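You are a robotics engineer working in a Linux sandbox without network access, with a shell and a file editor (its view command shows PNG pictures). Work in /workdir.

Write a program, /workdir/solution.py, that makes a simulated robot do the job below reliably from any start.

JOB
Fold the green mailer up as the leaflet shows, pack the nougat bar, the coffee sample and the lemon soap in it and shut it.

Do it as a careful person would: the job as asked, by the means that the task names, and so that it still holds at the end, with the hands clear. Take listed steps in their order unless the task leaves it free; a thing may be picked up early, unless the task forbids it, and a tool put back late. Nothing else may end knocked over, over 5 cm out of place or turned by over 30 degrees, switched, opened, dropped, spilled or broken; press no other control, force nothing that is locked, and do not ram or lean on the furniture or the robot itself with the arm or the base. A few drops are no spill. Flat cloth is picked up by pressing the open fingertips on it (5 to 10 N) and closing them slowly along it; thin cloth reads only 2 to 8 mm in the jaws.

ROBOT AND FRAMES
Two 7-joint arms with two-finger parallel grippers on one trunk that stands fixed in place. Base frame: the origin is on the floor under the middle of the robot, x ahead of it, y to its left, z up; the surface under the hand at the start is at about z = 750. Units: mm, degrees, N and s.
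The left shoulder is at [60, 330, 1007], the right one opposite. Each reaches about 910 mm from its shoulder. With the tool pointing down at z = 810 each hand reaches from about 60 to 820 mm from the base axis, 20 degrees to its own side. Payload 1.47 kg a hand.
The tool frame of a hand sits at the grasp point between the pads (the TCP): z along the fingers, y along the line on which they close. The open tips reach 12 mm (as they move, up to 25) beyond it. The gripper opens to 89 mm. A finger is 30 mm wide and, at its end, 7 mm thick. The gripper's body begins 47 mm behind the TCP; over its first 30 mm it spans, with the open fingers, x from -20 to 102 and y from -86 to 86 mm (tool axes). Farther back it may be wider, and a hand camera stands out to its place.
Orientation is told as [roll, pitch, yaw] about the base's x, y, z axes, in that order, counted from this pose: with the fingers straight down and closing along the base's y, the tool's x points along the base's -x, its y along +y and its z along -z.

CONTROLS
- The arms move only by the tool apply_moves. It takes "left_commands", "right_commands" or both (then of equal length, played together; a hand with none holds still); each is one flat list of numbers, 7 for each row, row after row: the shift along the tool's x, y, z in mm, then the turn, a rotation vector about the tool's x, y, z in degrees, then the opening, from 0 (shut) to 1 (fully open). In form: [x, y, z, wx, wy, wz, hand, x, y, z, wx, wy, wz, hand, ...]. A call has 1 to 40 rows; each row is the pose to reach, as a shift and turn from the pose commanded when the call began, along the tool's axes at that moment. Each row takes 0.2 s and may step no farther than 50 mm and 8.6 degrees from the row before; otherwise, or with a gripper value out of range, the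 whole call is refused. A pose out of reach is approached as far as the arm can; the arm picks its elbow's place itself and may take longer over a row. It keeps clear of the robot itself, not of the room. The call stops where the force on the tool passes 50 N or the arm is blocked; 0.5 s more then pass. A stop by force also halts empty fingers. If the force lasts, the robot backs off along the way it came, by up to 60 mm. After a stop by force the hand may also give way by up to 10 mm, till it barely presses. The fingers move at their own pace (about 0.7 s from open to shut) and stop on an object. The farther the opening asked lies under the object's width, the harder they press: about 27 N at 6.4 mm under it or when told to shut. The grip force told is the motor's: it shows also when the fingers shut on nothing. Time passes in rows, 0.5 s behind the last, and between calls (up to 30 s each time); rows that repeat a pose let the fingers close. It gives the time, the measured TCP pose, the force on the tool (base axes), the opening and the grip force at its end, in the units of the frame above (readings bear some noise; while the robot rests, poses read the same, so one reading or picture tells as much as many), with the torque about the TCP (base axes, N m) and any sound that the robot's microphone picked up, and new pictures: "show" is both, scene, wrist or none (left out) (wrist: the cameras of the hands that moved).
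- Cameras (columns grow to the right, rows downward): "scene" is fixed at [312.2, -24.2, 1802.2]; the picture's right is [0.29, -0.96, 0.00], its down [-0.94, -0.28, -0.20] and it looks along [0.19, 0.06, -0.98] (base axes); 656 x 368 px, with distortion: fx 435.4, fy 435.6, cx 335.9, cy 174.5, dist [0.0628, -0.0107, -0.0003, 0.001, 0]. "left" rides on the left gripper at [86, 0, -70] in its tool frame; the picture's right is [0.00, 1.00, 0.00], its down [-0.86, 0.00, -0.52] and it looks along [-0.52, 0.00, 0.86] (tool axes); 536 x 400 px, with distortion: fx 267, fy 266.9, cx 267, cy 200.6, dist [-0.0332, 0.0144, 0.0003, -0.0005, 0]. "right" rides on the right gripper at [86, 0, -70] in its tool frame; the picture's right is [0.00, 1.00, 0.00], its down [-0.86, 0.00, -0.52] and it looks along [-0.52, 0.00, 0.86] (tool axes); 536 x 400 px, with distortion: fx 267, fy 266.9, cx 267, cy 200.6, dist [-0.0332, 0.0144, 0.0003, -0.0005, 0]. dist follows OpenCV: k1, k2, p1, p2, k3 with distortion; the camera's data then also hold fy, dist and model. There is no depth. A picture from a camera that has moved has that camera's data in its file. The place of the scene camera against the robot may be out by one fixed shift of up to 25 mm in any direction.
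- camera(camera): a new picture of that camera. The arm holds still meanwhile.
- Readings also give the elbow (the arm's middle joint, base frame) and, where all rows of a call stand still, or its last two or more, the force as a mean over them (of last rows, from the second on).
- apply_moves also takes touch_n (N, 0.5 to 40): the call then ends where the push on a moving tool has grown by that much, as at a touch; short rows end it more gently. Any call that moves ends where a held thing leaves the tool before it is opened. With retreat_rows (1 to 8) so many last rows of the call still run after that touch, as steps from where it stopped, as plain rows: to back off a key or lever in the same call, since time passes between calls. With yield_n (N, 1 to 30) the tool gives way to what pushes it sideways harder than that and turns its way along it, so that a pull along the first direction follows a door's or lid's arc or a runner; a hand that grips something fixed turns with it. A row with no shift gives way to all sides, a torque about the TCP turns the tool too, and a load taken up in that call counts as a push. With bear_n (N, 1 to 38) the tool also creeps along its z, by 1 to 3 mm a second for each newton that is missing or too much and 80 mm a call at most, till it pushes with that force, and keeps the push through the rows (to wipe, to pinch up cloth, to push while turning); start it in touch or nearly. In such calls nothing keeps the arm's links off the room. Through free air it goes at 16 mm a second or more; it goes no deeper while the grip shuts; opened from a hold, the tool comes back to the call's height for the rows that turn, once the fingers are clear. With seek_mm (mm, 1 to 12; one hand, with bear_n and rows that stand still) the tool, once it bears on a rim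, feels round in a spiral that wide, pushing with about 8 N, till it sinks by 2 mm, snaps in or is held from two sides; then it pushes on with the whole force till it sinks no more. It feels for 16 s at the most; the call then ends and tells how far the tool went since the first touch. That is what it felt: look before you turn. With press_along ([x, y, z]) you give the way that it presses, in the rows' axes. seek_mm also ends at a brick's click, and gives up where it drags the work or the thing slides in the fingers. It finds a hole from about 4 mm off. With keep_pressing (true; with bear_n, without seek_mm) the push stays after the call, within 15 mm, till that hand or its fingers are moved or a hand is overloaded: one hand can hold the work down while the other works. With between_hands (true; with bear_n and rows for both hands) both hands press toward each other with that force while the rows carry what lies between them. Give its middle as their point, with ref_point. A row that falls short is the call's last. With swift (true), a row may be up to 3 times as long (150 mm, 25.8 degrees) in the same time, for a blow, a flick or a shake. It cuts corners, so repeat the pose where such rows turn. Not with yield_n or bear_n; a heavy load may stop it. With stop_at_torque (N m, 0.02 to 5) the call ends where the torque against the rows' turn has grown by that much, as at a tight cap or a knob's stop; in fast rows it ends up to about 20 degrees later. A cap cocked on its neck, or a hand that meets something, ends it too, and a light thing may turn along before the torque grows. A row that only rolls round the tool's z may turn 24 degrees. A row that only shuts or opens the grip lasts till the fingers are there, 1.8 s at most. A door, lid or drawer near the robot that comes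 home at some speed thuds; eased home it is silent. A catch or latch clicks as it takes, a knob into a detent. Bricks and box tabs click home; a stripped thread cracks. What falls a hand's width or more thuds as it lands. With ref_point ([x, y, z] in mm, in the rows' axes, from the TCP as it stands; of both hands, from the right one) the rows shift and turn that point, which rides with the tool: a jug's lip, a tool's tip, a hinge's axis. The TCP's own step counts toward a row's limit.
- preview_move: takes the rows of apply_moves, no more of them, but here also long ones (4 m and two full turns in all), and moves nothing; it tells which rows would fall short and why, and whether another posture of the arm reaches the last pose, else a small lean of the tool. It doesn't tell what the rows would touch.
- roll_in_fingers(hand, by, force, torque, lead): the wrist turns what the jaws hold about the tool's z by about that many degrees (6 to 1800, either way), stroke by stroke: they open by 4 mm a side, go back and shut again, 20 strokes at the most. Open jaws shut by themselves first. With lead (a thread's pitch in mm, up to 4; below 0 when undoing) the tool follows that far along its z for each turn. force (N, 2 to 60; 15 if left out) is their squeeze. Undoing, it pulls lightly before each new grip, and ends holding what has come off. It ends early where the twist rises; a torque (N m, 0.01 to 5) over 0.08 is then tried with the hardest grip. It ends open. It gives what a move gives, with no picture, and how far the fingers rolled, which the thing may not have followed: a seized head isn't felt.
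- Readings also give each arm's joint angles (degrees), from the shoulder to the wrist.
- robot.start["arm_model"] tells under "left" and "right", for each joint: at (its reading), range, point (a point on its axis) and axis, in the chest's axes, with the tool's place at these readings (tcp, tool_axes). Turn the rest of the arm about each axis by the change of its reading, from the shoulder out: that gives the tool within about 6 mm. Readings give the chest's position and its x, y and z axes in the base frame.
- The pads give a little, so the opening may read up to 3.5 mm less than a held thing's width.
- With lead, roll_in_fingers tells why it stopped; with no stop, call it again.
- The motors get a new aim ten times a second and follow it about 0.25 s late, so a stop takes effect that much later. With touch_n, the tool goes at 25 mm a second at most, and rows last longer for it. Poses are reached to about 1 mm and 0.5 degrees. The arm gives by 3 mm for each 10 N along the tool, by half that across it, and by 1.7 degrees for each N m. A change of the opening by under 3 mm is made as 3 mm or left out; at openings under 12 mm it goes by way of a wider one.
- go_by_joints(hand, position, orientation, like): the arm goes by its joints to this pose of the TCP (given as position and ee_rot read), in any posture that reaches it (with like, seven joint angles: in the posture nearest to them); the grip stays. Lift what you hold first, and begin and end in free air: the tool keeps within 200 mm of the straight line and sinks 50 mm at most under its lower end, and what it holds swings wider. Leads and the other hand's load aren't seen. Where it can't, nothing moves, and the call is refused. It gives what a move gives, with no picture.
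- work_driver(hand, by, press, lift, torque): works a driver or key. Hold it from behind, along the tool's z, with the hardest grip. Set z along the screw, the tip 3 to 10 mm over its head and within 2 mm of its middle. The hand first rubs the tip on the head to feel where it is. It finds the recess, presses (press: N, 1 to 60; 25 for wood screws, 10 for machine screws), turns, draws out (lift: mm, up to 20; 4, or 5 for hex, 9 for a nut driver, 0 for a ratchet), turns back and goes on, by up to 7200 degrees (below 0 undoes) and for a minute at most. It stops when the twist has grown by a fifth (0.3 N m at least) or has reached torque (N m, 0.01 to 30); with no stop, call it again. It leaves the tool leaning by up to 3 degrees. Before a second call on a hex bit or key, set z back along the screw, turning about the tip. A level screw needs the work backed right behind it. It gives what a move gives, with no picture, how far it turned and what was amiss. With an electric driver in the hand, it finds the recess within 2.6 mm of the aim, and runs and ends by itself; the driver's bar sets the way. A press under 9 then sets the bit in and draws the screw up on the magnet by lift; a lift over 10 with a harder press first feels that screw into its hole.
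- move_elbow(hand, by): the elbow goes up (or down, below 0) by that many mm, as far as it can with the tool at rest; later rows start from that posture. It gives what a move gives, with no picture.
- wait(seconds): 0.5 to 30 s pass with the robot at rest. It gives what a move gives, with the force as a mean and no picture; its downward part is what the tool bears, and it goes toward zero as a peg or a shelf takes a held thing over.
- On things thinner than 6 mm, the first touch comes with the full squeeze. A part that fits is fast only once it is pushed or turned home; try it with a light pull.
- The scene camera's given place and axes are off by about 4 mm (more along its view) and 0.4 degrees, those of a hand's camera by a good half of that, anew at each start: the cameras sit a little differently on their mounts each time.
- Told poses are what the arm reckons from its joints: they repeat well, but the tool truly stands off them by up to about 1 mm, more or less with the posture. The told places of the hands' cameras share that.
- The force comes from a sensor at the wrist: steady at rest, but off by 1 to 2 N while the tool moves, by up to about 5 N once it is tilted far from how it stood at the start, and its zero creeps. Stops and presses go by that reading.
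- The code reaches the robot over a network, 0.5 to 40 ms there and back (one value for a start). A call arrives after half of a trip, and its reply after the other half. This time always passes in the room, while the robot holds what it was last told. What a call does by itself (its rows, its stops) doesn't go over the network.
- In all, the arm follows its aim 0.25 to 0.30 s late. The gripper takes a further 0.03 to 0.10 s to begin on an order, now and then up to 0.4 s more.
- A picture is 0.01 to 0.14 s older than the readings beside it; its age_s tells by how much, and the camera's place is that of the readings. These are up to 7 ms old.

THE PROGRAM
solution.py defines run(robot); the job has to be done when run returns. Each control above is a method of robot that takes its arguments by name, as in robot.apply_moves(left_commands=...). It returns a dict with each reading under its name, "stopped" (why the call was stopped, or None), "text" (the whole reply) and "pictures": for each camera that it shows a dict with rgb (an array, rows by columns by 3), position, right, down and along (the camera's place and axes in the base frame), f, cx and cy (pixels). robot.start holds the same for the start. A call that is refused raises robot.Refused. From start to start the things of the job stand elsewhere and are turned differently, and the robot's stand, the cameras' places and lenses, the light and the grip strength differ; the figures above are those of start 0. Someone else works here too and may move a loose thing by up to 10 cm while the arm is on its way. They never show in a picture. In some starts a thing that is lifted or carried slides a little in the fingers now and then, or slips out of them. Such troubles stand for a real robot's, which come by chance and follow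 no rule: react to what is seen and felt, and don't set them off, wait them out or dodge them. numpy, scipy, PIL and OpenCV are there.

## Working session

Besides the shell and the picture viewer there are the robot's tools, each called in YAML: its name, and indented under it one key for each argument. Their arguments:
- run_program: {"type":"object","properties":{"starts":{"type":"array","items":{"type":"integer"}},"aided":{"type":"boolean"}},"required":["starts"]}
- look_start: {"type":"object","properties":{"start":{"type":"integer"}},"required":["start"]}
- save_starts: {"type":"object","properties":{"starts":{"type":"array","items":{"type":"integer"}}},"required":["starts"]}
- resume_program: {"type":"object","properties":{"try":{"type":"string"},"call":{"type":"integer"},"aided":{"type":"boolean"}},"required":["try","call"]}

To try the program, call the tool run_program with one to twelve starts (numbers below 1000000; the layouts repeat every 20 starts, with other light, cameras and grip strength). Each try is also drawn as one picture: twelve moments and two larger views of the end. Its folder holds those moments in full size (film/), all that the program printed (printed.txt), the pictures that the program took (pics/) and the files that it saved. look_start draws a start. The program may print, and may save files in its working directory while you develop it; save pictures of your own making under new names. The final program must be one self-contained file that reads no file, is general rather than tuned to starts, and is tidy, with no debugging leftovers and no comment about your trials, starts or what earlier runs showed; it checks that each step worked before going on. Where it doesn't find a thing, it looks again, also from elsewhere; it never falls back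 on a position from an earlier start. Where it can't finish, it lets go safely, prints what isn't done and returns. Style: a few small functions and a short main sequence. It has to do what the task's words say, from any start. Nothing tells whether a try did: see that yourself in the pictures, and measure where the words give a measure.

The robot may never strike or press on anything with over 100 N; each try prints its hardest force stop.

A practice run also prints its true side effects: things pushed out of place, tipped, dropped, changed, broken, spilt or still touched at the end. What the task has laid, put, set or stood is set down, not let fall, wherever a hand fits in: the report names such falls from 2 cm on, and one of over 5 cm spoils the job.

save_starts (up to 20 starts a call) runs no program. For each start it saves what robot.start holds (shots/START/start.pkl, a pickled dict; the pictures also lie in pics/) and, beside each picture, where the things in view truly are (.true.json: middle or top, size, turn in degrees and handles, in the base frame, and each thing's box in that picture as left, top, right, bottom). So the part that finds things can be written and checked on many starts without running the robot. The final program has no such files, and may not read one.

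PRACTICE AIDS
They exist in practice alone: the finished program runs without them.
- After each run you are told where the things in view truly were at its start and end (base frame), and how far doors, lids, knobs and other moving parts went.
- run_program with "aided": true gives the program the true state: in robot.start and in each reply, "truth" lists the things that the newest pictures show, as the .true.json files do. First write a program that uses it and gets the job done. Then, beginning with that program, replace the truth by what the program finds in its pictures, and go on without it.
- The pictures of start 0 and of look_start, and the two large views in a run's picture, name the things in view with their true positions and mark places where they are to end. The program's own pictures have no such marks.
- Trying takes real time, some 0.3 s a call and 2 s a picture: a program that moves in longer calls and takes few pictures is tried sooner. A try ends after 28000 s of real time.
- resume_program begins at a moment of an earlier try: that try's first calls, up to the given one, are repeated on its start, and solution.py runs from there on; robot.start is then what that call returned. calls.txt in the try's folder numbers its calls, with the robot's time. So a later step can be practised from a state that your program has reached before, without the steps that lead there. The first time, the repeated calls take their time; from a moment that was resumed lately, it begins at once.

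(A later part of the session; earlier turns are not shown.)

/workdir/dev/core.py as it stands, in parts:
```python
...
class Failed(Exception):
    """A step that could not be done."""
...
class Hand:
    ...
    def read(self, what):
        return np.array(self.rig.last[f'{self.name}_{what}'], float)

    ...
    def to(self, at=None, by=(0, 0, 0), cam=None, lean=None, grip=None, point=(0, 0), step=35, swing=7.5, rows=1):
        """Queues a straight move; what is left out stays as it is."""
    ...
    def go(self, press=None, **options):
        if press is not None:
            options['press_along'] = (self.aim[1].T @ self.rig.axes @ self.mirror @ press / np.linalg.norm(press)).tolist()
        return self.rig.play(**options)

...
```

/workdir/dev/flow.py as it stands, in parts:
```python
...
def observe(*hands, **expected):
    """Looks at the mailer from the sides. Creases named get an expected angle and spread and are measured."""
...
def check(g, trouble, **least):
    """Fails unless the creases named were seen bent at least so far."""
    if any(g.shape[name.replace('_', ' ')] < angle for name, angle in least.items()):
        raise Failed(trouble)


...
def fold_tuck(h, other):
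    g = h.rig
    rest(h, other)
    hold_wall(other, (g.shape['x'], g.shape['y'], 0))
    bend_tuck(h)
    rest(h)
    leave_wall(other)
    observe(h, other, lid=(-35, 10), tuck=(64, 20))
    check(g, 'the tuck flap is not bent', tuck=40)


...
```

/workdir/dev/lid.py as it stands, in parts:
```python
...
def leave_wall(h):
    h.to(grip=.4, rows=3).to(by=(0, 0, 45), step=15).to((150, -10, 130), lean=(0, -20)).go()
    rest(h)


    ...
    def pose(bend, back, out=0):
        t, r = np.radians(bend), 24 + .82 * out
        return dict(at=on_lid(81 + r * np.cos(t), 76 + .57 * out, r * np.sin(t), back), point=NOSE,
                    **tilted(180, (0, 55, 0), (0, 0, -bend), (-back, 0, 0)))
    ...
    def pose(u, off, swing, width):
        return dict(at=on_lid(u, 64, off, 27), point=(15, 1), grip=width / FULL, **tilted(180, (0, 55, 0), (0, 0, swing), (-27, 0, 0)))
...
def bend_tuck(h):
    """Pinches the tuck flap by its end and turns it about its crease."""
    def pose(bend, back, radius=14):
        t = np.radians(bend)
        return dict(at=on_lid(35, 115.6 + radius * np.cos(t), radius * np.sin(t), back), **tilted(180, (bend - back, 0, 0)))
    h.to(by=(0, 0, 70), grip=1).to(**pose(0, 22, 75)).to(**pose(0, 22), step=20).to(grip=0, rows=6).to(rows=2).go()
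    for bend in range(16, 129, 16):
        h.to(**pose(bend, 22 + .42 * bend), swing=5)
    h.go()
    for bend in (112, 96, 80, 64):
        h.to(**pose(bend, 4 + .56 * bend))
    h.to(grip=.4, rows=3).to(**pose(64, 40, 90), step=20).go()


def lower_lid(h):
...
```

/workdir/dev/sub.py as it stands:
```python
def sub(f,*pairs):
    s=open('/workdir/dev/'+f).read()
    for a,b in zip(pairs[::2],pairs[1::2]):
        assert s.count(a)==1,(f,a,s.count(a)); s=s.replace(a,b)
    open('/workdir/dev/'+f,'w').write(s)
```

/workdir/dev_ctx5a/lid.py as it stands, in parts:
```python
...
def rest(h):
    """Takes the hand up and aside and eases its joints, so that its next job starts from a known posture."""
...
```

```bash
cd /workdir/dev; python3 - <<'E'
from sub import sub
sub('lid.py','''    """Pinches the tuck flap by its end and turns it about its crease."""''','''    """Pinches the tuck flap by its end and turns it about its crease; tells whether it stayed in the fingers."""''',
'''    h.go()
    for bend in (112, 96, 80, 64):''','''    h.go()
    bent = h.read('opening') > 1.5
    for bend in (112, 96, 80, 64):''',
'''.to(**pose(64, 40, 90), step=20).go()
''','''.to(**pose(64, 40, 90), step=20).go()
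    return bent
''')
sub('flow.py','''    bend_tuck(h)
    rest(h)
    leave_wall(other)
    observe(h, other, lid=(-35, 10), tuck=(64, 20))
    check(g, 'the tuck flap is not bent', tuck=40)
''','''    bent = bend_tuck(h)
    rest(h)
    leave_wall(other)
    if not bent:
        raise Failed('the tuck flap was not in the fingers')
    observe(h, other, lid=(-35, 10), tuck=(60, 3))
''')
E
cd ..; dev/M; grep -h "^bend_tuck" runs/07[0-8]*/log.txt | grep "tf=11" | cut -c1-110 | head -20
```

```text
bend_tuck       735s |r 33.6 162.0 105.6 F 1.3 1.6 17.2 op7.2/27 | bw=87 l=-70 tf=116 
bend_tuck       659s |r 35.2 162.8 104.4 F 0.8 2.3 16.4 op7.8/28 | bw=87 l=-70 tf=117 
bend_tuck       666s |r 34.5 162.7 106.0 F 3.3 2.8 17.0 op7.0/28 | bw=88 l=-70 tf=116 
bend_tuck       716s |l 34.0 163.7 106.2 F 0.9 0.9 14.5 op7.6/28 | bw=86 l=-70 tf=116 
bend_tuck       739s |l 34.3 162.3 105.3 F 2.8 2.5 14.6 op7.6/28 | bw=87 l=-70 tf=116 
bend_tuck       789s |l 34.7 163.3 99.9 F -0.0 0.9 7.1 op9.1/21 | bw=86 l=-80 tf=116 
bend_tuck       838s |l 35.0 161.4 98.5 F 0.3 -0.1 4.4 op8.4/16 | bw=86 l=-84 tf=116 
bend_tuck       885s |l 34.4 161.2 97.9 F 0.2 0.2 4.4 op8.0/20 | bw=87 l=-86 tf=116 
bend_tuck       759s |l 34.7 162.6 105.6 F 2.3 1.3 14.3 op7.8/28 | bw=87 l=-70 tf=116 
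bend_tuck       677s |l 34.2 162.9 105.3 F 0.6 1.2 18.2 op7.6/28 | bw=87 l=-70 tf=116 
bend_tuck       687s |r 34.6 162.6 104.7 F 1.3 0.4 13.8 op8.0/28 | bw=87 l=-71 tf=116 
```

run_program:
  starts: [20,24,25,26,28,29]
  aided: true

```text
start 20: the program ran to its end; ended at 906 s after 354 calls; force stops 0; side effects: none; picture: runs/079_start20/film.png
truly, at the start (base frame, mm): green mailer middle [433.0, 37.0, 751.0], turned -125.0 degrees; nougat bar middle [454.0, 427.0, 767.0], turned -165.0 degrees; green mailer inside top [436.0, 35.0, 753.0], turned -125.0 degrees; coffee sample middle [655.0, -264.0, 767.0], turned 125.0 degrees; lemon soap middle [583.0, -322.0, 767.0], turned 134.0 degrees; green mailer right back ear middle [438.0, -107.0, 751.0], turned to 0.0 degrees (shut 90.0, open 0.0); green mailer right lid wing middle [519.0, -148.0, 751.0], turned to 0.0 degrees (shut 90.0, open 0.0); green mailer right wall top middle [345.0, -90.0, 751.0], turned to 0.0 degrees (shut 90.0, open 0.0); green mailer right outer wall middle [363.0, -63.0, 751.0], turned to -0.0 degrees (shut 90.0, open 0.0); green mailer right inner wall middle [327.0, -116.0, 751.0], turned to 0.0 degrees (shut 90.0, open 0.0); green mailer left front ear middle [428.0, 182.0, 751.0], turned to -0.0 degrees (shut 90.0, open 0.0); green mailer left outer wall middle [503.0, 138.0, 751.0], turned to -0.0 degrees (shut 90.0, open 0.0); green mailer left wall top middle [521.0, 165.0, 751.0], turned to 0.0 degrees (shut 90.0, open 0.0); green mailer back wall middle [506.0, -13.0, 751.0], turned to -0.0 degrees (shut 90.0, open 0.0); green mailer front wall middle [361.0, 87.0, 751.0], turned to 0.0 degrees (shut 90.0, open 0.0); green mailer left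 inner wall middle [539.0, 191.0, 751.0], turned to 0.0 degrees (shut 90.0, open 0.0)
truly, at the end (base frame, mm): green mailer middle [404.0, 3.0, 751.0], turned -90.0 degrees; green mailer left wall top middle [403.0, 93.0, 810.0], turned to 88.1 degrees (shut 90.0, open 0.0); green mailer right wall top middle [405.0, -87.0, 810.0], turned to 83.9 degrees (shut 90.0, open 0.0); green mailer left outer wall middle [403.0, 97.0, 781.0], turned to 89.5 degrees (shut 90.0, open 0.0); green mailer left lid wing middle [403.0, 82.0, 788.0], turned to 99.8 degrees (shut 90.0, open 0.0); green mailer right outer wall middle [405.0, -90.0, 781.0], turned to 89.5 degrees (shut 90.0, open 0.0); green mailer left inner wall middle [403.0, 90.0, 781.0], turned to 91.2 degrees (shut 90.0, open 0.0); green mailer right lid wing middle [404.0, -75.0, 788.0], turned to 99.7 degrees (shut 90.0, open 0.0); green mailer right inner wall middle [405.0, -83.0, 782.0], turned to 95.3 degrees (shut 90.0, open 0.0); left sample board middle [455.0, 427.0, 754.0], turned -168.0 degrees; right sample board middle [621.0, -292.0, 754.0], turned 129.0 degrees; green mailer lid middle [404.0, 3.0, 809.0], turned to 89.4 degrees (shut 90.0, open 0.0); green mailer back wall middle [462.0, 4.0, 781.0], turned to 91.2 degrees (shut 90.0, open 0.0); green mailer tuck flap middle [347.0, 3.0, 783.0], turned to 90.1 degrees (shut 90.0, open 0.0); green mailer front wall middle [345.0, 3.0, 780.0], turned to 89.2 degrees (shut 90.0, open 0.0)
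truly, parts that move: green mailer right back ear turns from 90 (shut) to 0 (open) degrees: 0 at the start, -78.8 to 155.5 on the way, 89.5 at the end; green mailer right lid wing turns from 90 (shut) to 0 (open) degrees: 0 at the start, -0.2 to 167 on the way, 99.7 at the end; green mailer right wall top turns from 90 (shut) to 0 (open) degrees: 0 at the start, 0 to 89.4 on the way, 83.9 at the end; green mailer right outer wall turns from 90 (shut) to 0 (open) degrees: -0 at the start, -0 to 90.6 on the way, 89.5 at the end; green mailer right inner wall turns from 90 (shut) to 0 (open) degrees: 0 at the start, 0 to 134.3 on the way, 95.3 at the end; green mailer left front ear turns from 90 (shut) to 0 (open) degrees: -0 at the start, -71.6 to 157.7 on the way, 89.5 at the end; green mailer left outer wall turns from 90 (shut) to 0 (open) degrees: -0 at the start, -0 to 90.5 on the way, 89.5 at the end; green mailer left wall top turns from 90 (shut) to 0 (open) degrees: 0 at the start, 0 to 91.7 on the way, 88.1 at the end

start 24: the program ran to its end; ended at 915 s after 353 calls; force stops 0; side effects: none; picture: runs/079_start24/film.png
truly, at the start (base frame, mm): green mailer middle [495.0, 72.0, 751.0], turned -56.0 degrees; nougat bar middle [657.0, 424.0, 767.0], turned -16.0 degrees; green mailer inside top [498.0, 74.0, 753.0], turned -56.0 degrees; coffee sample middle [544.0, -314.0, 767.0], turned -38.0 degrees; lemon soap middle [595.0, -238.0, 767.0], turned -29.0 degrees; green mailer right front ear middle [487.0, -73.0, 751.0], turned to -0.0 degrees (shut 90.0, open 0.0); green mailer left back ear middle [502.0, 217.0, 751.0], turned to 0.0 degrees (shut 90.0, open 0.0); green mailer left wall top middle [409.0, 201.0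, 751.0], turned to 0.0 degrees (shut 90.0, open 0.0); green mailer left outer wall middle [427.0, 174.0, 751.0], turned to -0.0 degrees (shut 90.0, open 0.0); green mailer left inner wall middle [391.0, 227.0, 751.0], turned to 0.0 degrees (shut 90.0, open 0.0); right sample board middle [569.0, -277.0, 754.0], turned -34.0 degrees; green mailer left lid wing middle [583.0, 256.0, 751.0], turned to 0.0 degrees (shut 90.0, open 0.0); green mailer left front ear middle [358.0, 120.0, 751.0], turned to -0.0 degrees (shut 90.0, open 0.0); green mailer back wall middle [568.0, 121.0, 751.0], turned to -0.0 degrees (shut 90.0, open 0.0); green mailer right inner wall middle [599.0, -83.0, 751.0], turned to 0.0 degrees (shut 90.0, open 0.0); green mailer right wall top middle [581.0, -57.0, 751.0], turned to 0.0 degrees (shut 90.0, open 0.0)
truly, at the end (base frame, mm): green mailer middle [403.0, -4.0, 751.0], turned -90.0 degrees; green mailer right wall top middle [402.0, -94.0, 810.0], turned to 86.2 degrees (shut 90.0, open 0.0); green mailer left wall top middle [403.0, 86.0, 810.0], turned to 84.8 degrees (shut 90.0, open 0.0); green mailer right outer wall middle [402.0, -97.0, 781.0], turned to 89.5 degrees (shut 90.0, open 0.0); right sample board middle [570.0, -277.0, 754.0], turned -34.0 degrees; green mailer right lid wing middle [402.0, -82.0, 788.0], turned to 99.7 degrees (shut 90.0, open 0.0); green mailer right inner wall middle [402.0, -90.0, 781.0], turned to 93.1 degrees (shut 90.0, open 0.0); green mailer left outer wall middle [403.0, 90.0, 781.0], turned to 89.5 degrees (shut 90.0, open 0.0); green mailer left inner wall middle [403.0, 82.0, 782.0], turned to 94.4 degrees (shut 90.0, open 0.0); green mailer left lid wing middle [402.0, 75.0, 787.0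], turned to 99.1 degrees (shut 90.0, open 0.0); green mailer lid middle [403.0, -4.0, 809.0], turned to 89.8 degrees (shut 90.0, open 0.0); green mailer back wall middle [461.0, -4.0, 781.0], turned to 91.2 degrees (shut 90.0, open 0.0); green mailer tuck flap middle [346.0, -4.0, 782.0], turned to 89.8 degrees (shut 90.0, open 0.0); green mailer front wall middle [343.0, -4.0, 780.0], turned to 89.2 degrees (shut 90.0, open 0.0); left sample board middle [658.0, 424.0, 754.0], turned -19.0 degrees
truly, parts that move: green mailer right front ear turns from 90 (shut) to 0 (open) degrees: -0 at the start, -73.9 to 159.6 on the way, 89.5 at the end; green mailer left back ear turns from 90 (shut) to 0 (open) degrees: 0 at the start, -78.8 to 157.6 on the way, 89.5 at the end; green mailer left wall top turns from 90 (shut) to 0 (open) degrees: 0 at the start, 0 to 89.8 on the way, 84.8 at the end; green mailer left outer wall turns from 90 (shut) to 0 (open) degrees: -0 at the start, -0 to 90.6 on the way, 89.5 at the end; green mailer left inner wall turns from 90 (shut) to 0 (open) degrees: 0 at the start, -0.1 to 134.3 on the way, 94.4 at the end; green mailer left lid wing turns from 90 (shut) to 0 (open) degrees: 0 at the start, 0 to 165.9 on the way, 99.1 at the end; green mailer left front ear turns from 90 (shut) to 0 (open) degrees: -0 at the start, -73.9 to 157.2 on the way, 89.5 at the end; green mailer back wall turns from 90 (shut) to 0 (open) degrees: -0 at the start, -0 to 163.2 on the way, 91.2 at the end

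start 25: the program ran to its end; ended at 892 s after 348 calls; force stops 0; side effects: none; picture: runs/079_start25/film.png
truly, at the start (base frame, mm): green mailer middle [374.0, -45.0, 751.0], turned -73.0 degrees; nougat bar middle [554.0, 359.0, 767.0], turned -115.0 degrees; green mailer inside top [377.0, -44.0, 753.0], turned -73.0 degrees; coffee sample middle [410.0, -318.0, 767.0], turned 179.0 degrees; lemon soap middle [416.0, -410.0, 767.0], turned -172.0 degrees; right sample board middle [413.0, -363.0, 754.0], turned -177.0 degrees; green mailer left back ear middle [423.0, 91.0, 751.0], turned to 0.0 degrees (shut 90.0, open 0.0); green mailer left lid wing middle [512.0, 104.0, 751.0], turned to 0.0 degrees (shut 90.0, open 0.0); green mailer right inner wall middle [427.0, -224.0, 751.0], turned to 0.0 degrees (shut 90.0, open 0.0); green mailer left outer wall middle [339.0, 73.0, 751.0], turned to -0.0 degrees (shut 90.0, open 0.0); green mailer back wall middle [458.0, -20.0, 751.0], turned to -0.0 degrees (shut 90.0, open 0.0); green mailer left wall top middle [329.0, 104.0, 751.0], turned to 0.0 degrees (shut 90.0, open 0.0); green mailer lid middle [541.0, 5.0, 751.0], turned to -0.0 degrees (shut 90.0, open 0.0); green mailer left inner wall middle [320.0, 134.0, 751.0], turned to 0.0 degrees (shut 90.0, open 0.0); green mailer right wall top middle [418.0, -193.0, 751.0], turned to 0.0 degrees (shut 90.0, open 0.0); green mailer right back ear middle [490.0, -131.0, 751.0], turned to 0.0 degrees (shut 90.0, open 0.0)
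truly, at the end (base frame, mm): green mailer middle [399.0, 1.0, 751.0], turned -91.0 degrees; green mailer left wall top middle [400.0, 91.0, 810.0], turned to 86.4 degrees (shut 90.0, open 0.0); green mailer right wall top middle [398.0, -89.0, 810.0], turned to 86.0 degrees (shut 90.0, open 0.0); right sample board middle [414.0, -363.0, 754.0], turned -177.0 degrees; green mailer left outer wall middle [400.0, 95.0, 781.0], turned to 89.5 degrees (shut 90.0, open 0.0); green mailer right outer wall middle [398.0, -92.0, 781.0], turned to 89.5 degrees (shut 90.0, open 0.0); green mailer left lid wing middle [399.0, 80.0, 788.0], turned to 99.6 degrees (shut 90.0, open 0.0); green mailer left inner wall middle [400.0, 88.0, 781.0], turned to 92.9 degrees (shut 90.0, open 0.0); green mailer right lid wing middle [397.0, -78.0, 788.0], turned to 98.7 degrees (shut 90.0, open 0.0); left sample board middle [554.0, 359.0, 754.0], turned -118.0 degrees; green mailer right inner wall middle [398.0, -85.0, 781.0], turned to 93.2 degrees (shut 90.0, open 0.0); green mailer lid middle [399.0, 1.0, 809.0], turned to 89.4 degrees (shut 90.0, open 0.0); green mailer back wall middle [457.0, 0.0, 781.0], turned to 91.1 degrees (shut 90.0, open 0.0); green mailer tuck flap middle [343.0, 2.0, 783.0], turned to 90.2 degrees (shut 90.0, open 0.0); green mailer front wall middle [340.0, 2.0, 780.0], turned to 89.2 degrees (shut 90.0, open 0.0)
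truly, parts that move: green mailer left back ear turns from 90 (shut) to 0 (open) degrees: 0 at the start, -78 to 156.9 on the way, 89.5 at the end; green mailer left lid wing turns from 90 (shut) to 0 (open) degrees: 0 at the start, -0.5 to 166.4 on the way, 99.6 at the end; green mailer right inner wall turns from 90 (shut) to 0 (open) degrees: 0 at the start, 0 to 132.6 on the way, 93.2 at the end; green mailer left outer wall turns from 90 (shut) to 0 (open) degrees: -0 at the start, -0 to 90.5 on the way, 89.5 at the end; green mailer back wall turns from 90 (shut) to 0 (open) degrees: -0 at the start, -0 to 162.8 on the way, 91.1 at the end; green mailer left wall top turns from 90 (shut) to 0 (open) degrees: 0 at the start, 0 to 90.2 on the way, 86.4 at the end; green mailer lid turns from 90 (shut) to 0 (open) degrees: -0 at the start, -70.4 to 89.4 on the way, 89.4 at the end; green mailer left inner wall turns from 90 (shut) to 0 (open) degrees: 0 at the start, 0 to 124 on the way, 92.9 at the end

start 26: the program ran to its end; ended at 870 s after 349 calls; force stops 0; side effects: none; picture: runs/079_start26/film.png
truly, at the start (base frame, mm): green mailer middle [421.0, 24.0, 751.0], turned -83.0 degrees; nougat bar middle [586.0, 359.0, 767.0], turned -164.0 degrees; green mailer inside top [425.0, 25.0, 753.0], turned -83.0 degrees; coffee sample middle [582.0, -306.0, 767.0], turned 167.0 degrees; lemon soap middle [568.0, -397.0, 767.0], turned 176.0 degrees; green mailer left outer wall middle [405.0, 146.0, 751.0], turned to -0.0 degrees (shut 90.0, open 0.0); green mailer left wall top middle [401.0, 178.0, 751.0], turned to 0.0 degrees (shut 90.0, open 0.0); green mailer left back ear middle [492.0, 151.0, 751.0], turned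 to 0.0 degrees (shut 90.0, open 0.0); green mailer left inner wall middle [397.0, 209.0, 751.0], turned to 0.0 degrees (shut 90.0, open 0.0); green mailer left front ear middle [320.0, 128.0, 751.0], turned to -0.0 degrees (shut 90.0, open 0.0); green mailer back wall middle [508.0, 36.0, 751.0], turned to -0.0 degrees (shut 90.0, open 0.0); green mailer left lid wing middle [582.0, 150.0, 751.0], turned to 0.0 degrees (shut 90.0, open 0.0); green mailer front wall middle [334.0, 13.0, 751.0], turned to 0.0 degrees (shut 90.0, open 0.0); green mailer lid middle [594.0, 47.0, 751.0], turned to -0.0 degrees (shut 90.0, open 0.0); green mailer right inner wall middle [445.0, -161.0, 751.0], turned to 0.0 degrees (shut 90.0, open 0.0); green mailer right wall top middle [441.0, -129.0, 751.0], turned to 0.0 degrees (shut 90.0, open 0.0)
truly, at the end (base frame, mm): green mailer right wall top middle [400.0, -91.0, 810.0], turned to 84.0 degrees (shut 90.0, open 0.0); green mailer left wall top middle [403.0, 90.0, 810.0], turned to 86.8 degrees (shut 90.0, open 0.0); green mailer right outer wall middle [400.0, -94.0, 781.0], turned to 89.5 degrees (shut 90.0, open 0.0); green mailer left outer wall middle [403.0, 93.0, 781.0], turned to 89.5 degrees (shut 90.0, open 0.0); green mailer right lid wing middle [400.0, -79.0, 788.0], turned to 98.9 degrees (shut 90.0, open 0.0); green mailer right inner wall middle [400.0, -87.0, 782.0], turned to 95.2 degrees (shut 90.0, open 0.0); green mailer left lid wing middle [402.0, 78.0, 788.0], turned to 99.5 degrees (shut 90.0, open 0.0); green mailer left inner wall middle [403.0, 86.0, 781.0], turned to 92.5 degrees (shut 90.0, open 0.0); right sample board middle [578.0, -350.0, 754.0], turned 171.0 degrees; left sample board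 middle [588.0, 359.0, 754.0], turned -167.0 degrees; green mailer lid middle [402.0, 0.0, 809.0], turned to 89.5 degrees (shut 90.0, open 0.0); green mailer back wall middle [460.0, -1.0, 781.0], turned to 91.2 degrees (shut 90.0, open 0.0); green mailer tuck flap middle [345.0, 0.0, 782.0], turned to 90.1 degrees (shut 90.0, open 0.0); green mailer front wall middle [342.0, 1.0, 780.0], turned to 89.2 degrees (shut 90.0, open 0.0)
truly, parts that move: green mailer left outer wall turns from 90 (shut) to 0 (open) degrees: -0 at the start, -0 to 90.5 on the way, 89.5 at the end; green mailer left wall top turns from 90 (shut) to 0 (open) degrees: 0 at the start, 0 to 90.7 on the way, 86.8 at the end; green mailer left back ear turns from 90 (shut) to 0 (open) degrees: 0 at the start, -78.8 to 155.7 on the way, 89.5 at the end; green mailer left inner wall turns from 90 (shut) to 0 (open) degrees: 0 at the start, 0 to 124 on the way, 92.5 at the end; green mailer left front ear turns from 90 (shut) to 0 (open) degrees: -0 at the start, -78.7 to 158.7 on the way, 89.5 at the end; green mailer back wall turns from 90 (shut) to 0 (open) degrees: -0 at the start, -0 to 163.1 on the way, 91.2 at the end; green mailer left lid wing turns from 90 (shut) to 0 (open) degrees: 0 at the start, 0 to 166.3 on the way, 99.5 at the end; green mailer front wall turns from 90 (shut) to 0 (open) degrees: 0 at the start, 0 to 162 on the way, 89.2 at the end

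start 28: the program ran to its end; ended at 1003 s after 408 calls; force stops 2, the hardest at 50 N; side effects: none; picture: runs/079_start28/film.png
truly, at the start (base frame, mm): green mailer middle [415.0, 31.0, 751.0], turned -76.0 degrees; nougat bar middle [558.0, 364.0, 767.0], turned 176.0 degrees; green mailer inside top [419.0, 32.0, 753.0], turned -76.0 degrees; coffee sample middle [626.0, -290.0, 767.0], turned 152.0 degrees; lemon soap middle [589.0, -374.0, 767.0], turned 161.0 degrees; green mailer right inner wall middle [460.0, -150.0, 751.0], turned to 0.0 degrees (shut 90.0, open 0.0); green mailer right wall top middle [453.0, -119.0, 751.0], turned to 0.0 degrees (shut 90.0, open 0.0); right sample board middle [608.0, -331.0, 754.0], turned 156.0 degrees; green mailer left outer wall middle [386.0, 150.0, 751.0], turned to -0.0 degrees (shut 90.0, open 0.0); green mailer right outer wall middle [445.0, -88.0, 751.0], turned to -0.0 degrees (shut 90.0, open 0.0); green mailer left wall top middle [378.0, 181.0, 751.0], turned to 0.0 degrees (shut 90.0, open 0.0); green mailer left front ear middle [303.0, 123.0, 751.0], turned to -0.0 degrees (shut 90.0, open 0.0); green mailer right front ear middle [359.0, -103.0, 751.0], turned to -0.0 degrees (shut 90.0, open 0.0); green mailer left inner wall middle [370.0, 212.0, 751.0], turned to 0.0 degrees (shut 90.0, open 0.0); green mailer left back ear middle [471.0, 165.0, 751.0], turned to 0.0 degrees (shut 90.0, open 0.0); green mailer front wall middle [330.0, 10.0, 751.0], turned to 0.0 degrees (shut 90.0, open 0.0)
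truly, at the end (base frame, mm): green mailer right wall top middle [404.0, -93.0, 810.0], turned to 86.7 degrees (shut 90.0, open 0.0); green mailer left wall top middle [403.0, 87.0, 810.0], turned to 84.7 degrees (shut 90.0, open 0.0); green mailer right outer wall middle [404.0, -97.0, 781.0], turned to 89.5 degrees (shut 90.0, open 0.0); green mailer right lid wing middle [403.0, -82.0, 788.0], turned to 99.8 degrees (shut 90.0, open 0.0); green mailer right inner wall middle [404.0, -90.0, 781.0], turned to 92.6 degrees (shut 90.0, open 0.0); green mailer left outer wall middle [403.0, 90.0, 781.0], turned to 89.5 degrees (shut 90.0, open 0.0); green mailer left lid wing middle [402.0, 75.0, 788.0], turned to 99.1 degrees (shut 90.0, open 0.0); green mailer left inner wall middle [403.0, 83.0, 782.0], turned to 94.6 degrees (shut 90.0, open 0.0); left sample board middle [559.0, 364.0, 754.0], turned 173.0 degrees; right sample board middle [609.0, -331.0, 754.0], turned 156.0 degrees; green mailer lid middle [404.0, -3.0, 809.0], turned to 89.0 degrees (shut 90.0, open 0.0); green mailer back wall middle [462.0, -3.0, 781.0], turned to 91.2 degrees (shut 90.0, open 0.0); green mailer tuck flap middle [347.0, -3.0, 783.0], turned to 90.5 degrees (shut 90.0, open 0.0); green mailer front wall middle [344.0, -3.0, 780.0], turned to 89.2 degrees (shut 90.0, open 0.0)
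truly, parts that move: green mailer right inner wall turns from 90 (shut) to 0 (open) degrees: 0 at the start, 0 to 121.3 on the way, 92.6 at the end; green mailer right wall top turns from 90 (shut) to 0 (open) degrees: 0 at the start, 0 to 90.8 on the way, 86.7 at the end; green mailer left outer wall turns from 90 (shut) to 0 (open) degrees: -0 at the start, -0 to 90.6 on the way, 89.5 at the end; green mailer right outer wall turns from 90 (shut) to 0 (open) degrees: -0 at the start, -0 to 90.4 on the way, 89.5 at the end; green mailer left wall top turns from 90 (shut) to 0 (open) degrees: 0 at the start, 0 to 90.1 on the way, 84.7 at the end; green mailer left front ear turns from 90 (shut) to 0 (open) degrees: -0 at the start, -74.3 to 156.6 on the way, 89.5 at the end; green mailer right front ear turns from 90 (shut) to 0 (open) degrees: -0 at the start, -74.3 to 159 on the way, 89.5 at the end; green mailer left inner wall turns from 90 (shut) to 0 (open) degrees: 0 at the start, -0.1 to 134.7 on the way, 94.6 at the end

start 29: the program ran to its end; ended at 931 s after 368 calls; force stops 0; side effects: none; picture: runs/079_start29/film.png
truly, at the start (base frame, mm): green mailer middle [445.0, 29.0, 751.0], turned -70.0 degrees; nougat bar middle [620.0, 418.0, 767.0], turned -64.0 degrees; green mailer inside top [449.0, 31.0, 753.0], turned -70.0 degrees; coffee sample middle [537.0, -358.0, 767.0], turned 38.0 degrees; lemon soap middle [475.0, -290.0, 767.0], turned 47.0 degrees; green mailer left outer wall middle [403.0, 144.0, 751.0], turned to -0.0 degrees (shut 90.0, open 0.0); green mailer left wall top middle [392.0, 175.0, 751.0], turned to 0.0 degrees (shut 90.0, open 0.0); green mailer left back ear middle [487.0, 168.0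, 751.0], turned to 0.0 degrees (shut 90.0, open 0.0); green mailer left inner wall middle [381.0, 205.0, 751.0], turned to 0.0 degrees (shut 90.0, open 0.0); green mailer left front ear middle [324.0, 109.0, 751.0], turned to -0.0 degrees (shut 90.0, open 0.0); green mailer back wall middle [528.0, 60.0, 751.0], turned to -0.0 degrees (shut 90.0, open 0.0); green mailer left lid wing middle [574.0, 187.0, 751.0], turned to 0.0 degrees (shut 90.0, open 0.0); green mailer right front ear middle [403.0, -109.0, 751.0], turned to -0.0 degrees (shut 90.0, open 0.0); green mailer right inner wall middle [509.0, -146.0, 751.0], turned to 0.0 degrees (shut 90.0, open 0.0); right sample board middle [507.0, -325.0, 754.0], turned 42.0 degrees; green mailer front wall middle [362.0, -1.0, 751.0], turned to 0.0 degrees (shut 90.0, open 0.0)
truly, at the end (base frame, mm): green mailer right wall top middle [402.0, -90.0, 810.0], turned to 86.0 degrees (shut 90.0, open 0.0); green mailer left wall top middle [401.0, 91.0, 810.0], turned to 87.2 degrees (shut 90.0, open 0.0); right sample board middle [507.0, -325.0, 754.0], turned 42.0 degrees; green mailer right outer wall middle [402.0, -93.0, 781.0], turned to 89.5 degrees (shut 90.0, open 0.0); green mailer left outer wall middle [401.0, 94.0, 781.0], turned to 89.5 degrees (shut 90.0, open 0.0); green mailer right lid wing middle [401.0, -78.0, 788.0], turned to 98.8 degrees (shut 90.0, open 0.0); green mailer right inner wall middle [402.0, -86.0, 781.0], turned to 93.3 degrees (shut 90.0, open 0.0); green mailer left lid wing middle [401.0, 79.0, 788.0], turned to 99.6 degrees (shut 90.0, open 0.0); green mailer left inner wall middle [401.0, 87.0, 781.0], turned to 92.1 degrees (shut 90.0, open 0.0); green mailer lid middle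 [402.0, 0.0, 809.0], turned to 89.7 degrees (shut 90.0, open 0.0); left sample board middle [621.0, 419.0, 754.0], turned -67.0 degrees; green mailer back wall middle [460.0, 1.0, 781.0], turned to 91.1 degrees (shut 90.0, open 0.0); green mailer tuck flap middle [345.0, 0.0, 782.0], turned to 89.9 degrees (shut 90.0, open 0.0); green mailer front wall middle [342.0, 0.0, 780.0], turned to 89.2 degrees (shut 90.0, open 0.0)
truly, parts that move: green mailer left outer wall turns from 90 (shut) to 0 (open) degrees: -0 at the start, -0 to 90.6 on the way, 89.5 at the end; green mailer left wall top turns from 90 (shut) to 0 (open) degrees: 0 at the start, 0 to 90.8 on the way, 87.2 at the end; green mailer left back ear turns from 90 (shut) to 0 (open) degrees: 0 at the start, -78.2 to 156.8 on the way, 89.5 at the end; green mailer left inner wall turns from 90 (shut) to 0 (open) degrees: 0 at the start, 0 to 135.8 on the way, 92.1 at the end; green mailer left front ear turns from 90 (shut) to 0 (open) degrees: -0 at the start, -77.9 to 156.3 on the way, 89.5 at the end; green mailer back wall turns from 90 (shut) to 0 (open) degrees: -0 at the start, -0 to 162.8 on the way, 91.1 at the end; green mailer left lid wing turns from 90 (shut) to 0 (open) degrees: 0 at the start, -0.4 to 166.6 on the way, 99.6 at the end; green mailer right front ear turns from 90 (shut) to 0 (open) degrees: -0 at the start, -77.9 to 161.7 on the way, 89.5 at the end
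```

```bash
cd /workdir; dev/R 079 220 12
```

```text
## 079_start20 == 12 shut 835.0 edge 258.0 goal [408.          1.8502137   0.       ]
DONE 905.6
## 079_start24 == 12 shut 842.4 edge 306.0 goal [441.           3.16958433   0.        ]
DONE 914.8
## 079_start25 == 12 shut 823.0 edge 204.0 goal [354.          -0.84405037   0.        ]
DONE 892.3
## 079_start26 == 12 shut 800.6 edge 258.0 goal [408.           0.32729439   0.        ]
DONE 870.2
## 079_start28 == 12 shut 932.9 edge 255.0 goal [405.         -1.6352897   0.       ]
drag            61s  BOX -14 6 1 y9 t0 !!STOP:row 7 (left hand): the force on the tool passed its limit at 50 N (the readings are from after the  
crease_side     336s  riw=1 row=0 rwt=1 BOX -6 2 1 y-0 t0 !!STOP:row 5 (left hand): the force on the tool passed its limit at 50 N (the readings are from after the  
fold_side: stopped in row 5 (left hand): the force on the tool passed its limit at 50 N (the readings are from after the stop); the commanded pose is now the measured one
pack: the nougat bar is not in the tray
DONE 1003.0
## 079_start29 == 12 shut 858.3 edge 258.0 goal [408.          14.48980383   0.        ]
pack: the nougat bar is not in the tray
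DONE 930.6
```

View /workdir/runs/079_start28/film.png

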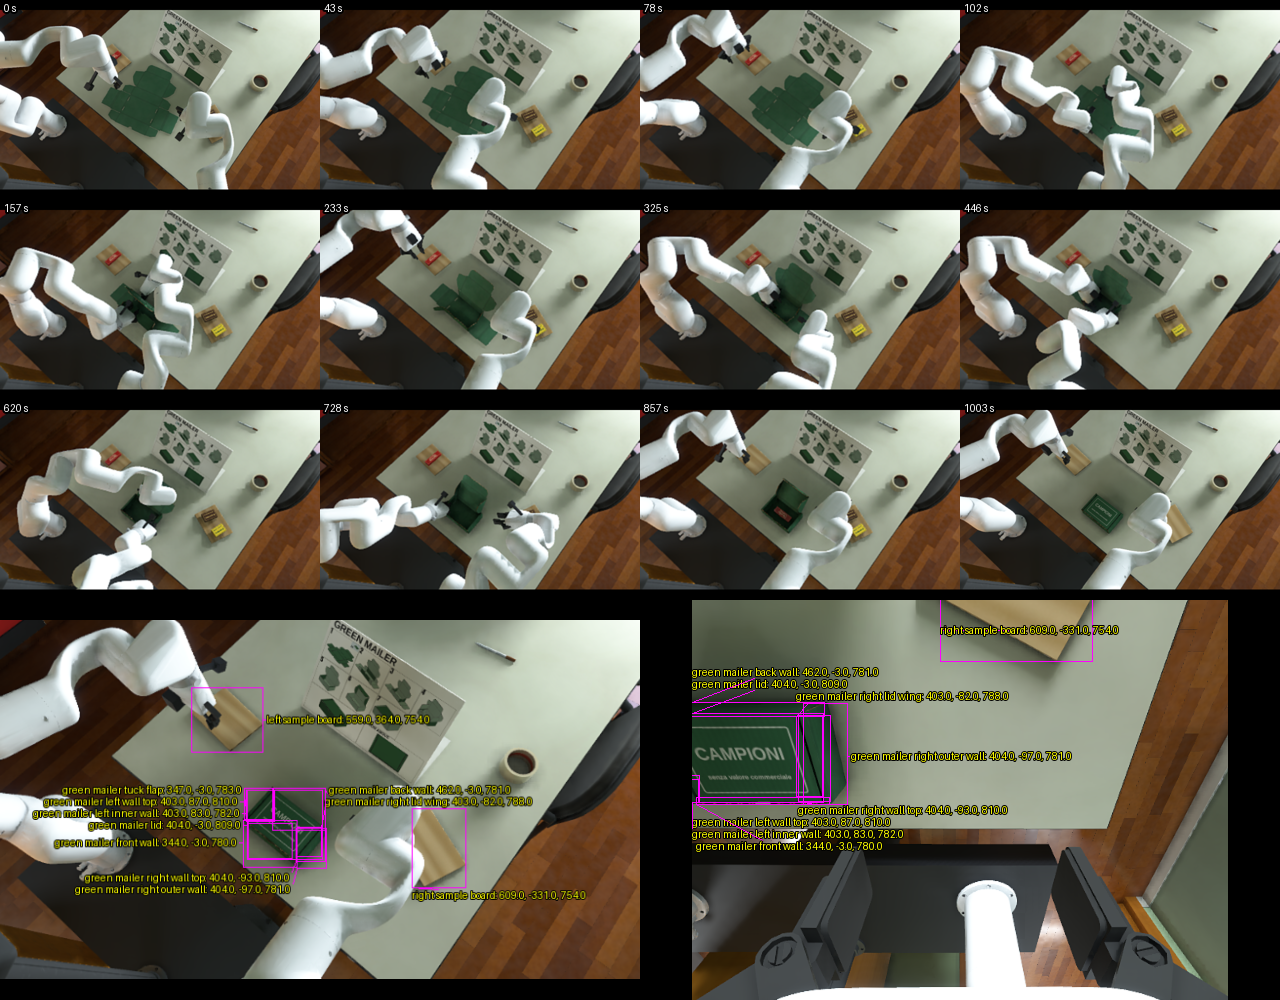

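```bash
cd /workdir; grep -v "left the tool" runs/079_start28/log.txt | grep -B8 -A5 'limit at 50' | cut -c1-170; for s in 28 29; do grep -B12 -A12 "^pack: " runs/079_start$s/log.txt | cut -c1-190; done
```

```text
views_around    43s |l 170.8 29.2 270.1 F 0.0 -0.3 0.1 |r 170.5 30.3 269.3 F -0.3 0.0 0.1 | BOX -29 10 1 y12 t0 
SEE lr n641 r0.001 at 414 27 12.5 err -1.2 0.3 0.5
drag            48s |l 100.3 -0.5 2.4 F 2.4 -2.7 9.2 op0.0/22 |r 99.8 0.0 2.6 F 1.3 -2.7 7.9 op0.0/22 | BOX 10 -4 1 y1 t0 
drag            50s |l 129.9 -19.7 2.7 F -1.5 0.2 3.7 op0.0/22 |r 61.4 29.3 3.0 F -0.2 -0.4 0.4 op0.0/23 | BOX -25 5 1 y17 t0 touch 
drag            53s |l 150.2 -0.3 198.6 F 0.2 -0.4 0.3 op0.0/21 |r 150.5 0.1 199.5 F -0.2 0.1 0.1 op0.0/23 | BOX -26 4 2 y17 t0 
views_around    54s |l 170.2 30.2 269.5 F -0.1 -0.2 0.2 |r 170.5 31.4 269.7 F -0.3 0.0 0.3 | BOX -15 6 2 y6 t0 
SEE lr n620 r0.001 at 410 13 6.4 err -0.6 -0.4 0.4
drag            59s |l 100.2 -0.4 2.5 F 2.2 -3.5 9.7 op0.0/22 |r 100.0 0.4 2.8 F 1.2 -2.9 8.2 op0.0/22 | BOX 5 -2 1 y1 t0 
drag            61s |l 116.9 -7.4 2.6 F 0.3 -0.8 1.6 op0.0/21 |r 81.6 18.2 2.8 F 0.4 -1.0 2.9 op0.0/22 | BOX -14 6 1 y9 t0 !!STOP:row 7 (left hand): the force on the tool
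drag            63s |l 150.1 -0.8 200.0 F 0.3 -0.3 0.2 op0.0/21 |r 149.5 -0.6 200.4 F -0.2 -0.1 0.8 op0.0/22 | BOX -14 6 1 y9 t0 
views_around    64s |l 169.5 29.6 269.9 F 0.0 -0.1 0.5 |r 170.1 31.1 270.4 F -0.5 -0.1 0.3 | BOX -9 5 1 y4 t0 
SEE lr n628 r0.001 at 410 7 3.5 err -0.3 -0.4 -0.5
drag            69s |l 99.9 0.4 2.6 F 2.8 -2.8 9.8 op0.0/22 |r 100.9 -0.1 2.9 F 1.2 -2.8 8.2 op0.0/22 | BOX 3 -1 1 y1 t0 
drag            72s |l 100.3 -0.0 2.6 F 2.4 -1.7 7.0 op0.0/22 |r 99.5 2.0 2.6 F -2.2 1.6 6.3 op0.0/22 | BOX -3 4 1 y3 t0 
--
SEE r n172 r0.005 at 431 30 -0.5 err 0.2 -1.1 -0.5 f=93(90) b=74(75) l=-26(-28)
lift_edge       325s |r 239.8 1.9 5.3 F 0.2 -0.4 0.0 | 
lift_edge       326s |r 239.7 1.6 0.1 F -0.1 -0.2 0.4 | touch 
lift_edge       328s |r 234.2 1.8 0.2 F -0.1 -0.3 0.9 | 
lift_edge       329s |r 233.4 1.3 -0.1 F 3.8 -0.2 0.4 | 
lift_edge       330s |r 233.2 1.4 -0.1 F 5.9 -0.7 1.3 | 
lift_edge       331s |r 232.0 2.3 8.1 F 5.3 0.4 0.2 | riw=3 row=3 rwt=4 
lift_edge       334s |r 232.3 -1.3 6.6 F 8.6 0.2 1.0 | 
crease_side     336s |r 228.4 -1.3 9.1 F -0.2 -0.2 0.3 | riw=1 row=0 rwt=1 BOX -6 2 1 y-0 t0 !!STOP:row 5 (left hand): the force on the tool passed its limit at 50 N (the
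fold_side: stopped in row 5 (left hand): the force on the tool passed its limit at 50 N (the readings are from after the stop); the commanded pose is now the measured one
clear_hands     337s |r 228.5 -1.8 9.4 F -0.2 -0.4 0.1 | BOX -6 2 1 y1 t0 
clear_hands     342s |r 229.1 -1.7 130.0 F -0.3 -0.2 0.1 | BOX -6 2 1 y1 t0 
rest            344s |r 300.7 11.1 289.5 F -0.3 -0.2 0.1 | BOX -6 2 1 y1 t0 
clear_hands     348s |l 31.7 -2.6 7.5 F -0.1 0.7 2.7 | BOX -6 2 1 y1 t0 
clear_hands     354s |l 32.3 -2.9 129.7 F -0.1 0.8 0.7 | BOX -6 2 1 y1 t0 
== 9 pack 784.8 nougat bar
rest            788s |l 272.1 39.7 290.5 F -0.7 1.0 0.3 |r 268.8 36.7 289.9 F -1.1 -0.3 -0.7 | 
ITEM nougat bar left 90 555 366 177 558 364 767 176 0
ITEM nougat bar left 65 546 366 177 558 364 767 176 0
sight           800s |l 366.9 155.8 139.3 F -0.7 0.9 -0.1 | 
ITEM nougat bar left 85 555 363 174 558 364 767 176 0
sight           802s |l 363.1 155.4 139.6 F -0.6 0.9 0.3 | 
pick            803s |l 363.1 155.9 33.5 F -0.9 1.0 0.5 | 
pick            806s |l 363.3 155.9 7.6 F -0.7 1.0 0.6 | touch 
pick            808s |l 363.2 155.6 11.0 F -0.6 1.0 0.1 op30.8/13 | 
carry           810s |l 338.6 125.0 39.4 F -0.7 1.3 -0.1 | !!STOP:row 6 (left hand): the held thing left the tool; the commanded pose is now the measured one 
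pack            812s |l 339.0 124.6 150.5 F -0.5 0.8 0.0 | 
pack: the nougat bar is not in the tray
clear_hands     813s |r 268.7 37.2 278.2 F -1.1 -0.3 -0.5 | 
clear_hands     814s |r 268.7 37.2 278.2 F -1.1 -0.3 -0.5 | 
rest            815s |r 268.7 37.1 289.8 F -1.1 0.0 -0.8 | 
clear_hands     817s |l 339.0 124.4 149.4 F -0.7 1.0 0.1 | 
clear_hands     818s |l 339.0 124.5 149.5 F -0.7 1.0 0.2 | 
rest            820s |l 270.6 40.2 290.3 F -0.4 0.9 0.0 | 
rest            822s |l 270.8 40.4 289.8 F -0.5 1.1 0.1 |r 268.9 37.2 289.9 F -1.2 -0.1 -0.9 | 
ITEM nougat bar left 90 555 366 177 555 362 767 172 0
ITEM nougat bar left 65 546 366 177 555 362 767 172 0
sight           829s |l 367.0 156.4 140.2 F -0.8 1.2 0.0 | 
ITEM nougat bar left 90 552 360 171 555 362 767 172 0
sight           831s |l 361.3 152.1 139.7 F -0.7 0.8 0.0 | 
== 9 pack 712.0 nougat bar
rest            714s |l 267.7 40.2 289.4 F -0.3 -0.0 -0.3 |r 272.8 39.5 290.5 F -1.3 0.3 -0.1 | 
ITEM nougat bar left 83 621 420 117 620 418 767 -64 0
ITEM nougat bar left 46 300 633 72 620 418 767 -64 0
sight           726s |l 416.4 222.9 140.4 F -0.4 -0.0 -0.1 | 
ITEM nougat bar left 87 618 423 117 620 418 767 -64 0
sight           728s |l 419.8 219.9 140.6 F -0.2 -0.2 0.1 | 
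pick            729s |l 419.3 220.5 34.5 F -0.5 -0.4 0.0 | 
pick            732s |l 419.3 220.7 8.1 F -0.1 0.1 0.9 | touch 
pick            734s |l 419.2 220.7 10.5 F -0.3 -0.2 -0.1 op31.3/9 | 
carry           735s |l 382.4 176.5 39.6 F -0.7 -0.0 0.0 | !!STOP:row 5 (left hand): the held thing left the tool; the commanded pose is now the measured one 
pack            738s |l 382.1 175.7 150.0 F -0.2 -0.5 0.0 | 
pack: the nougat bar is not in the tray
clear_hands     739s |r 272.2 38.6 278.3 F -1.3 -0.1 -0.1 | 
clear_hands     740s |r 272.2 38.6 278.2 F -1.3 -0.1 -0.1 | 
rest            740s |r 273.1 38.4 289.8 F -0.9 0.1 -0.5 | 
clear_hands     743s |l 382.3 176.1 150.4 F -0.3 -0.2 0.2 | 
clear_hands     744s |l 382.4 175.9 150.2 F -0.3 -0.1 0.1 | 
rest            746s |l 267.0 41.7 289.9 F -0.4 -0.0 -0.1 | 
rest            749s |l 266.8 40.9 289.2 F -0.2 -0.2 -0.2 |r 273.5 39.5 290.4 F -1.0 -0.1 -0.3 | 
ITEM nougat bar left 83 621 420 117 619 418 767 -63 0
ITEM nougat bar left 46 300 633 72 619 418 767 -63 0
sight           759s |l 415.8 223.0 140.2 F -0.4 -0.4 0.4 | 
ITEM nougat bar left 86 618 423 117 619 418 767 -63 0
sight           760s |l 419.3 218.9 139.8 F -0.3 -0.2 0.0 | 
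```

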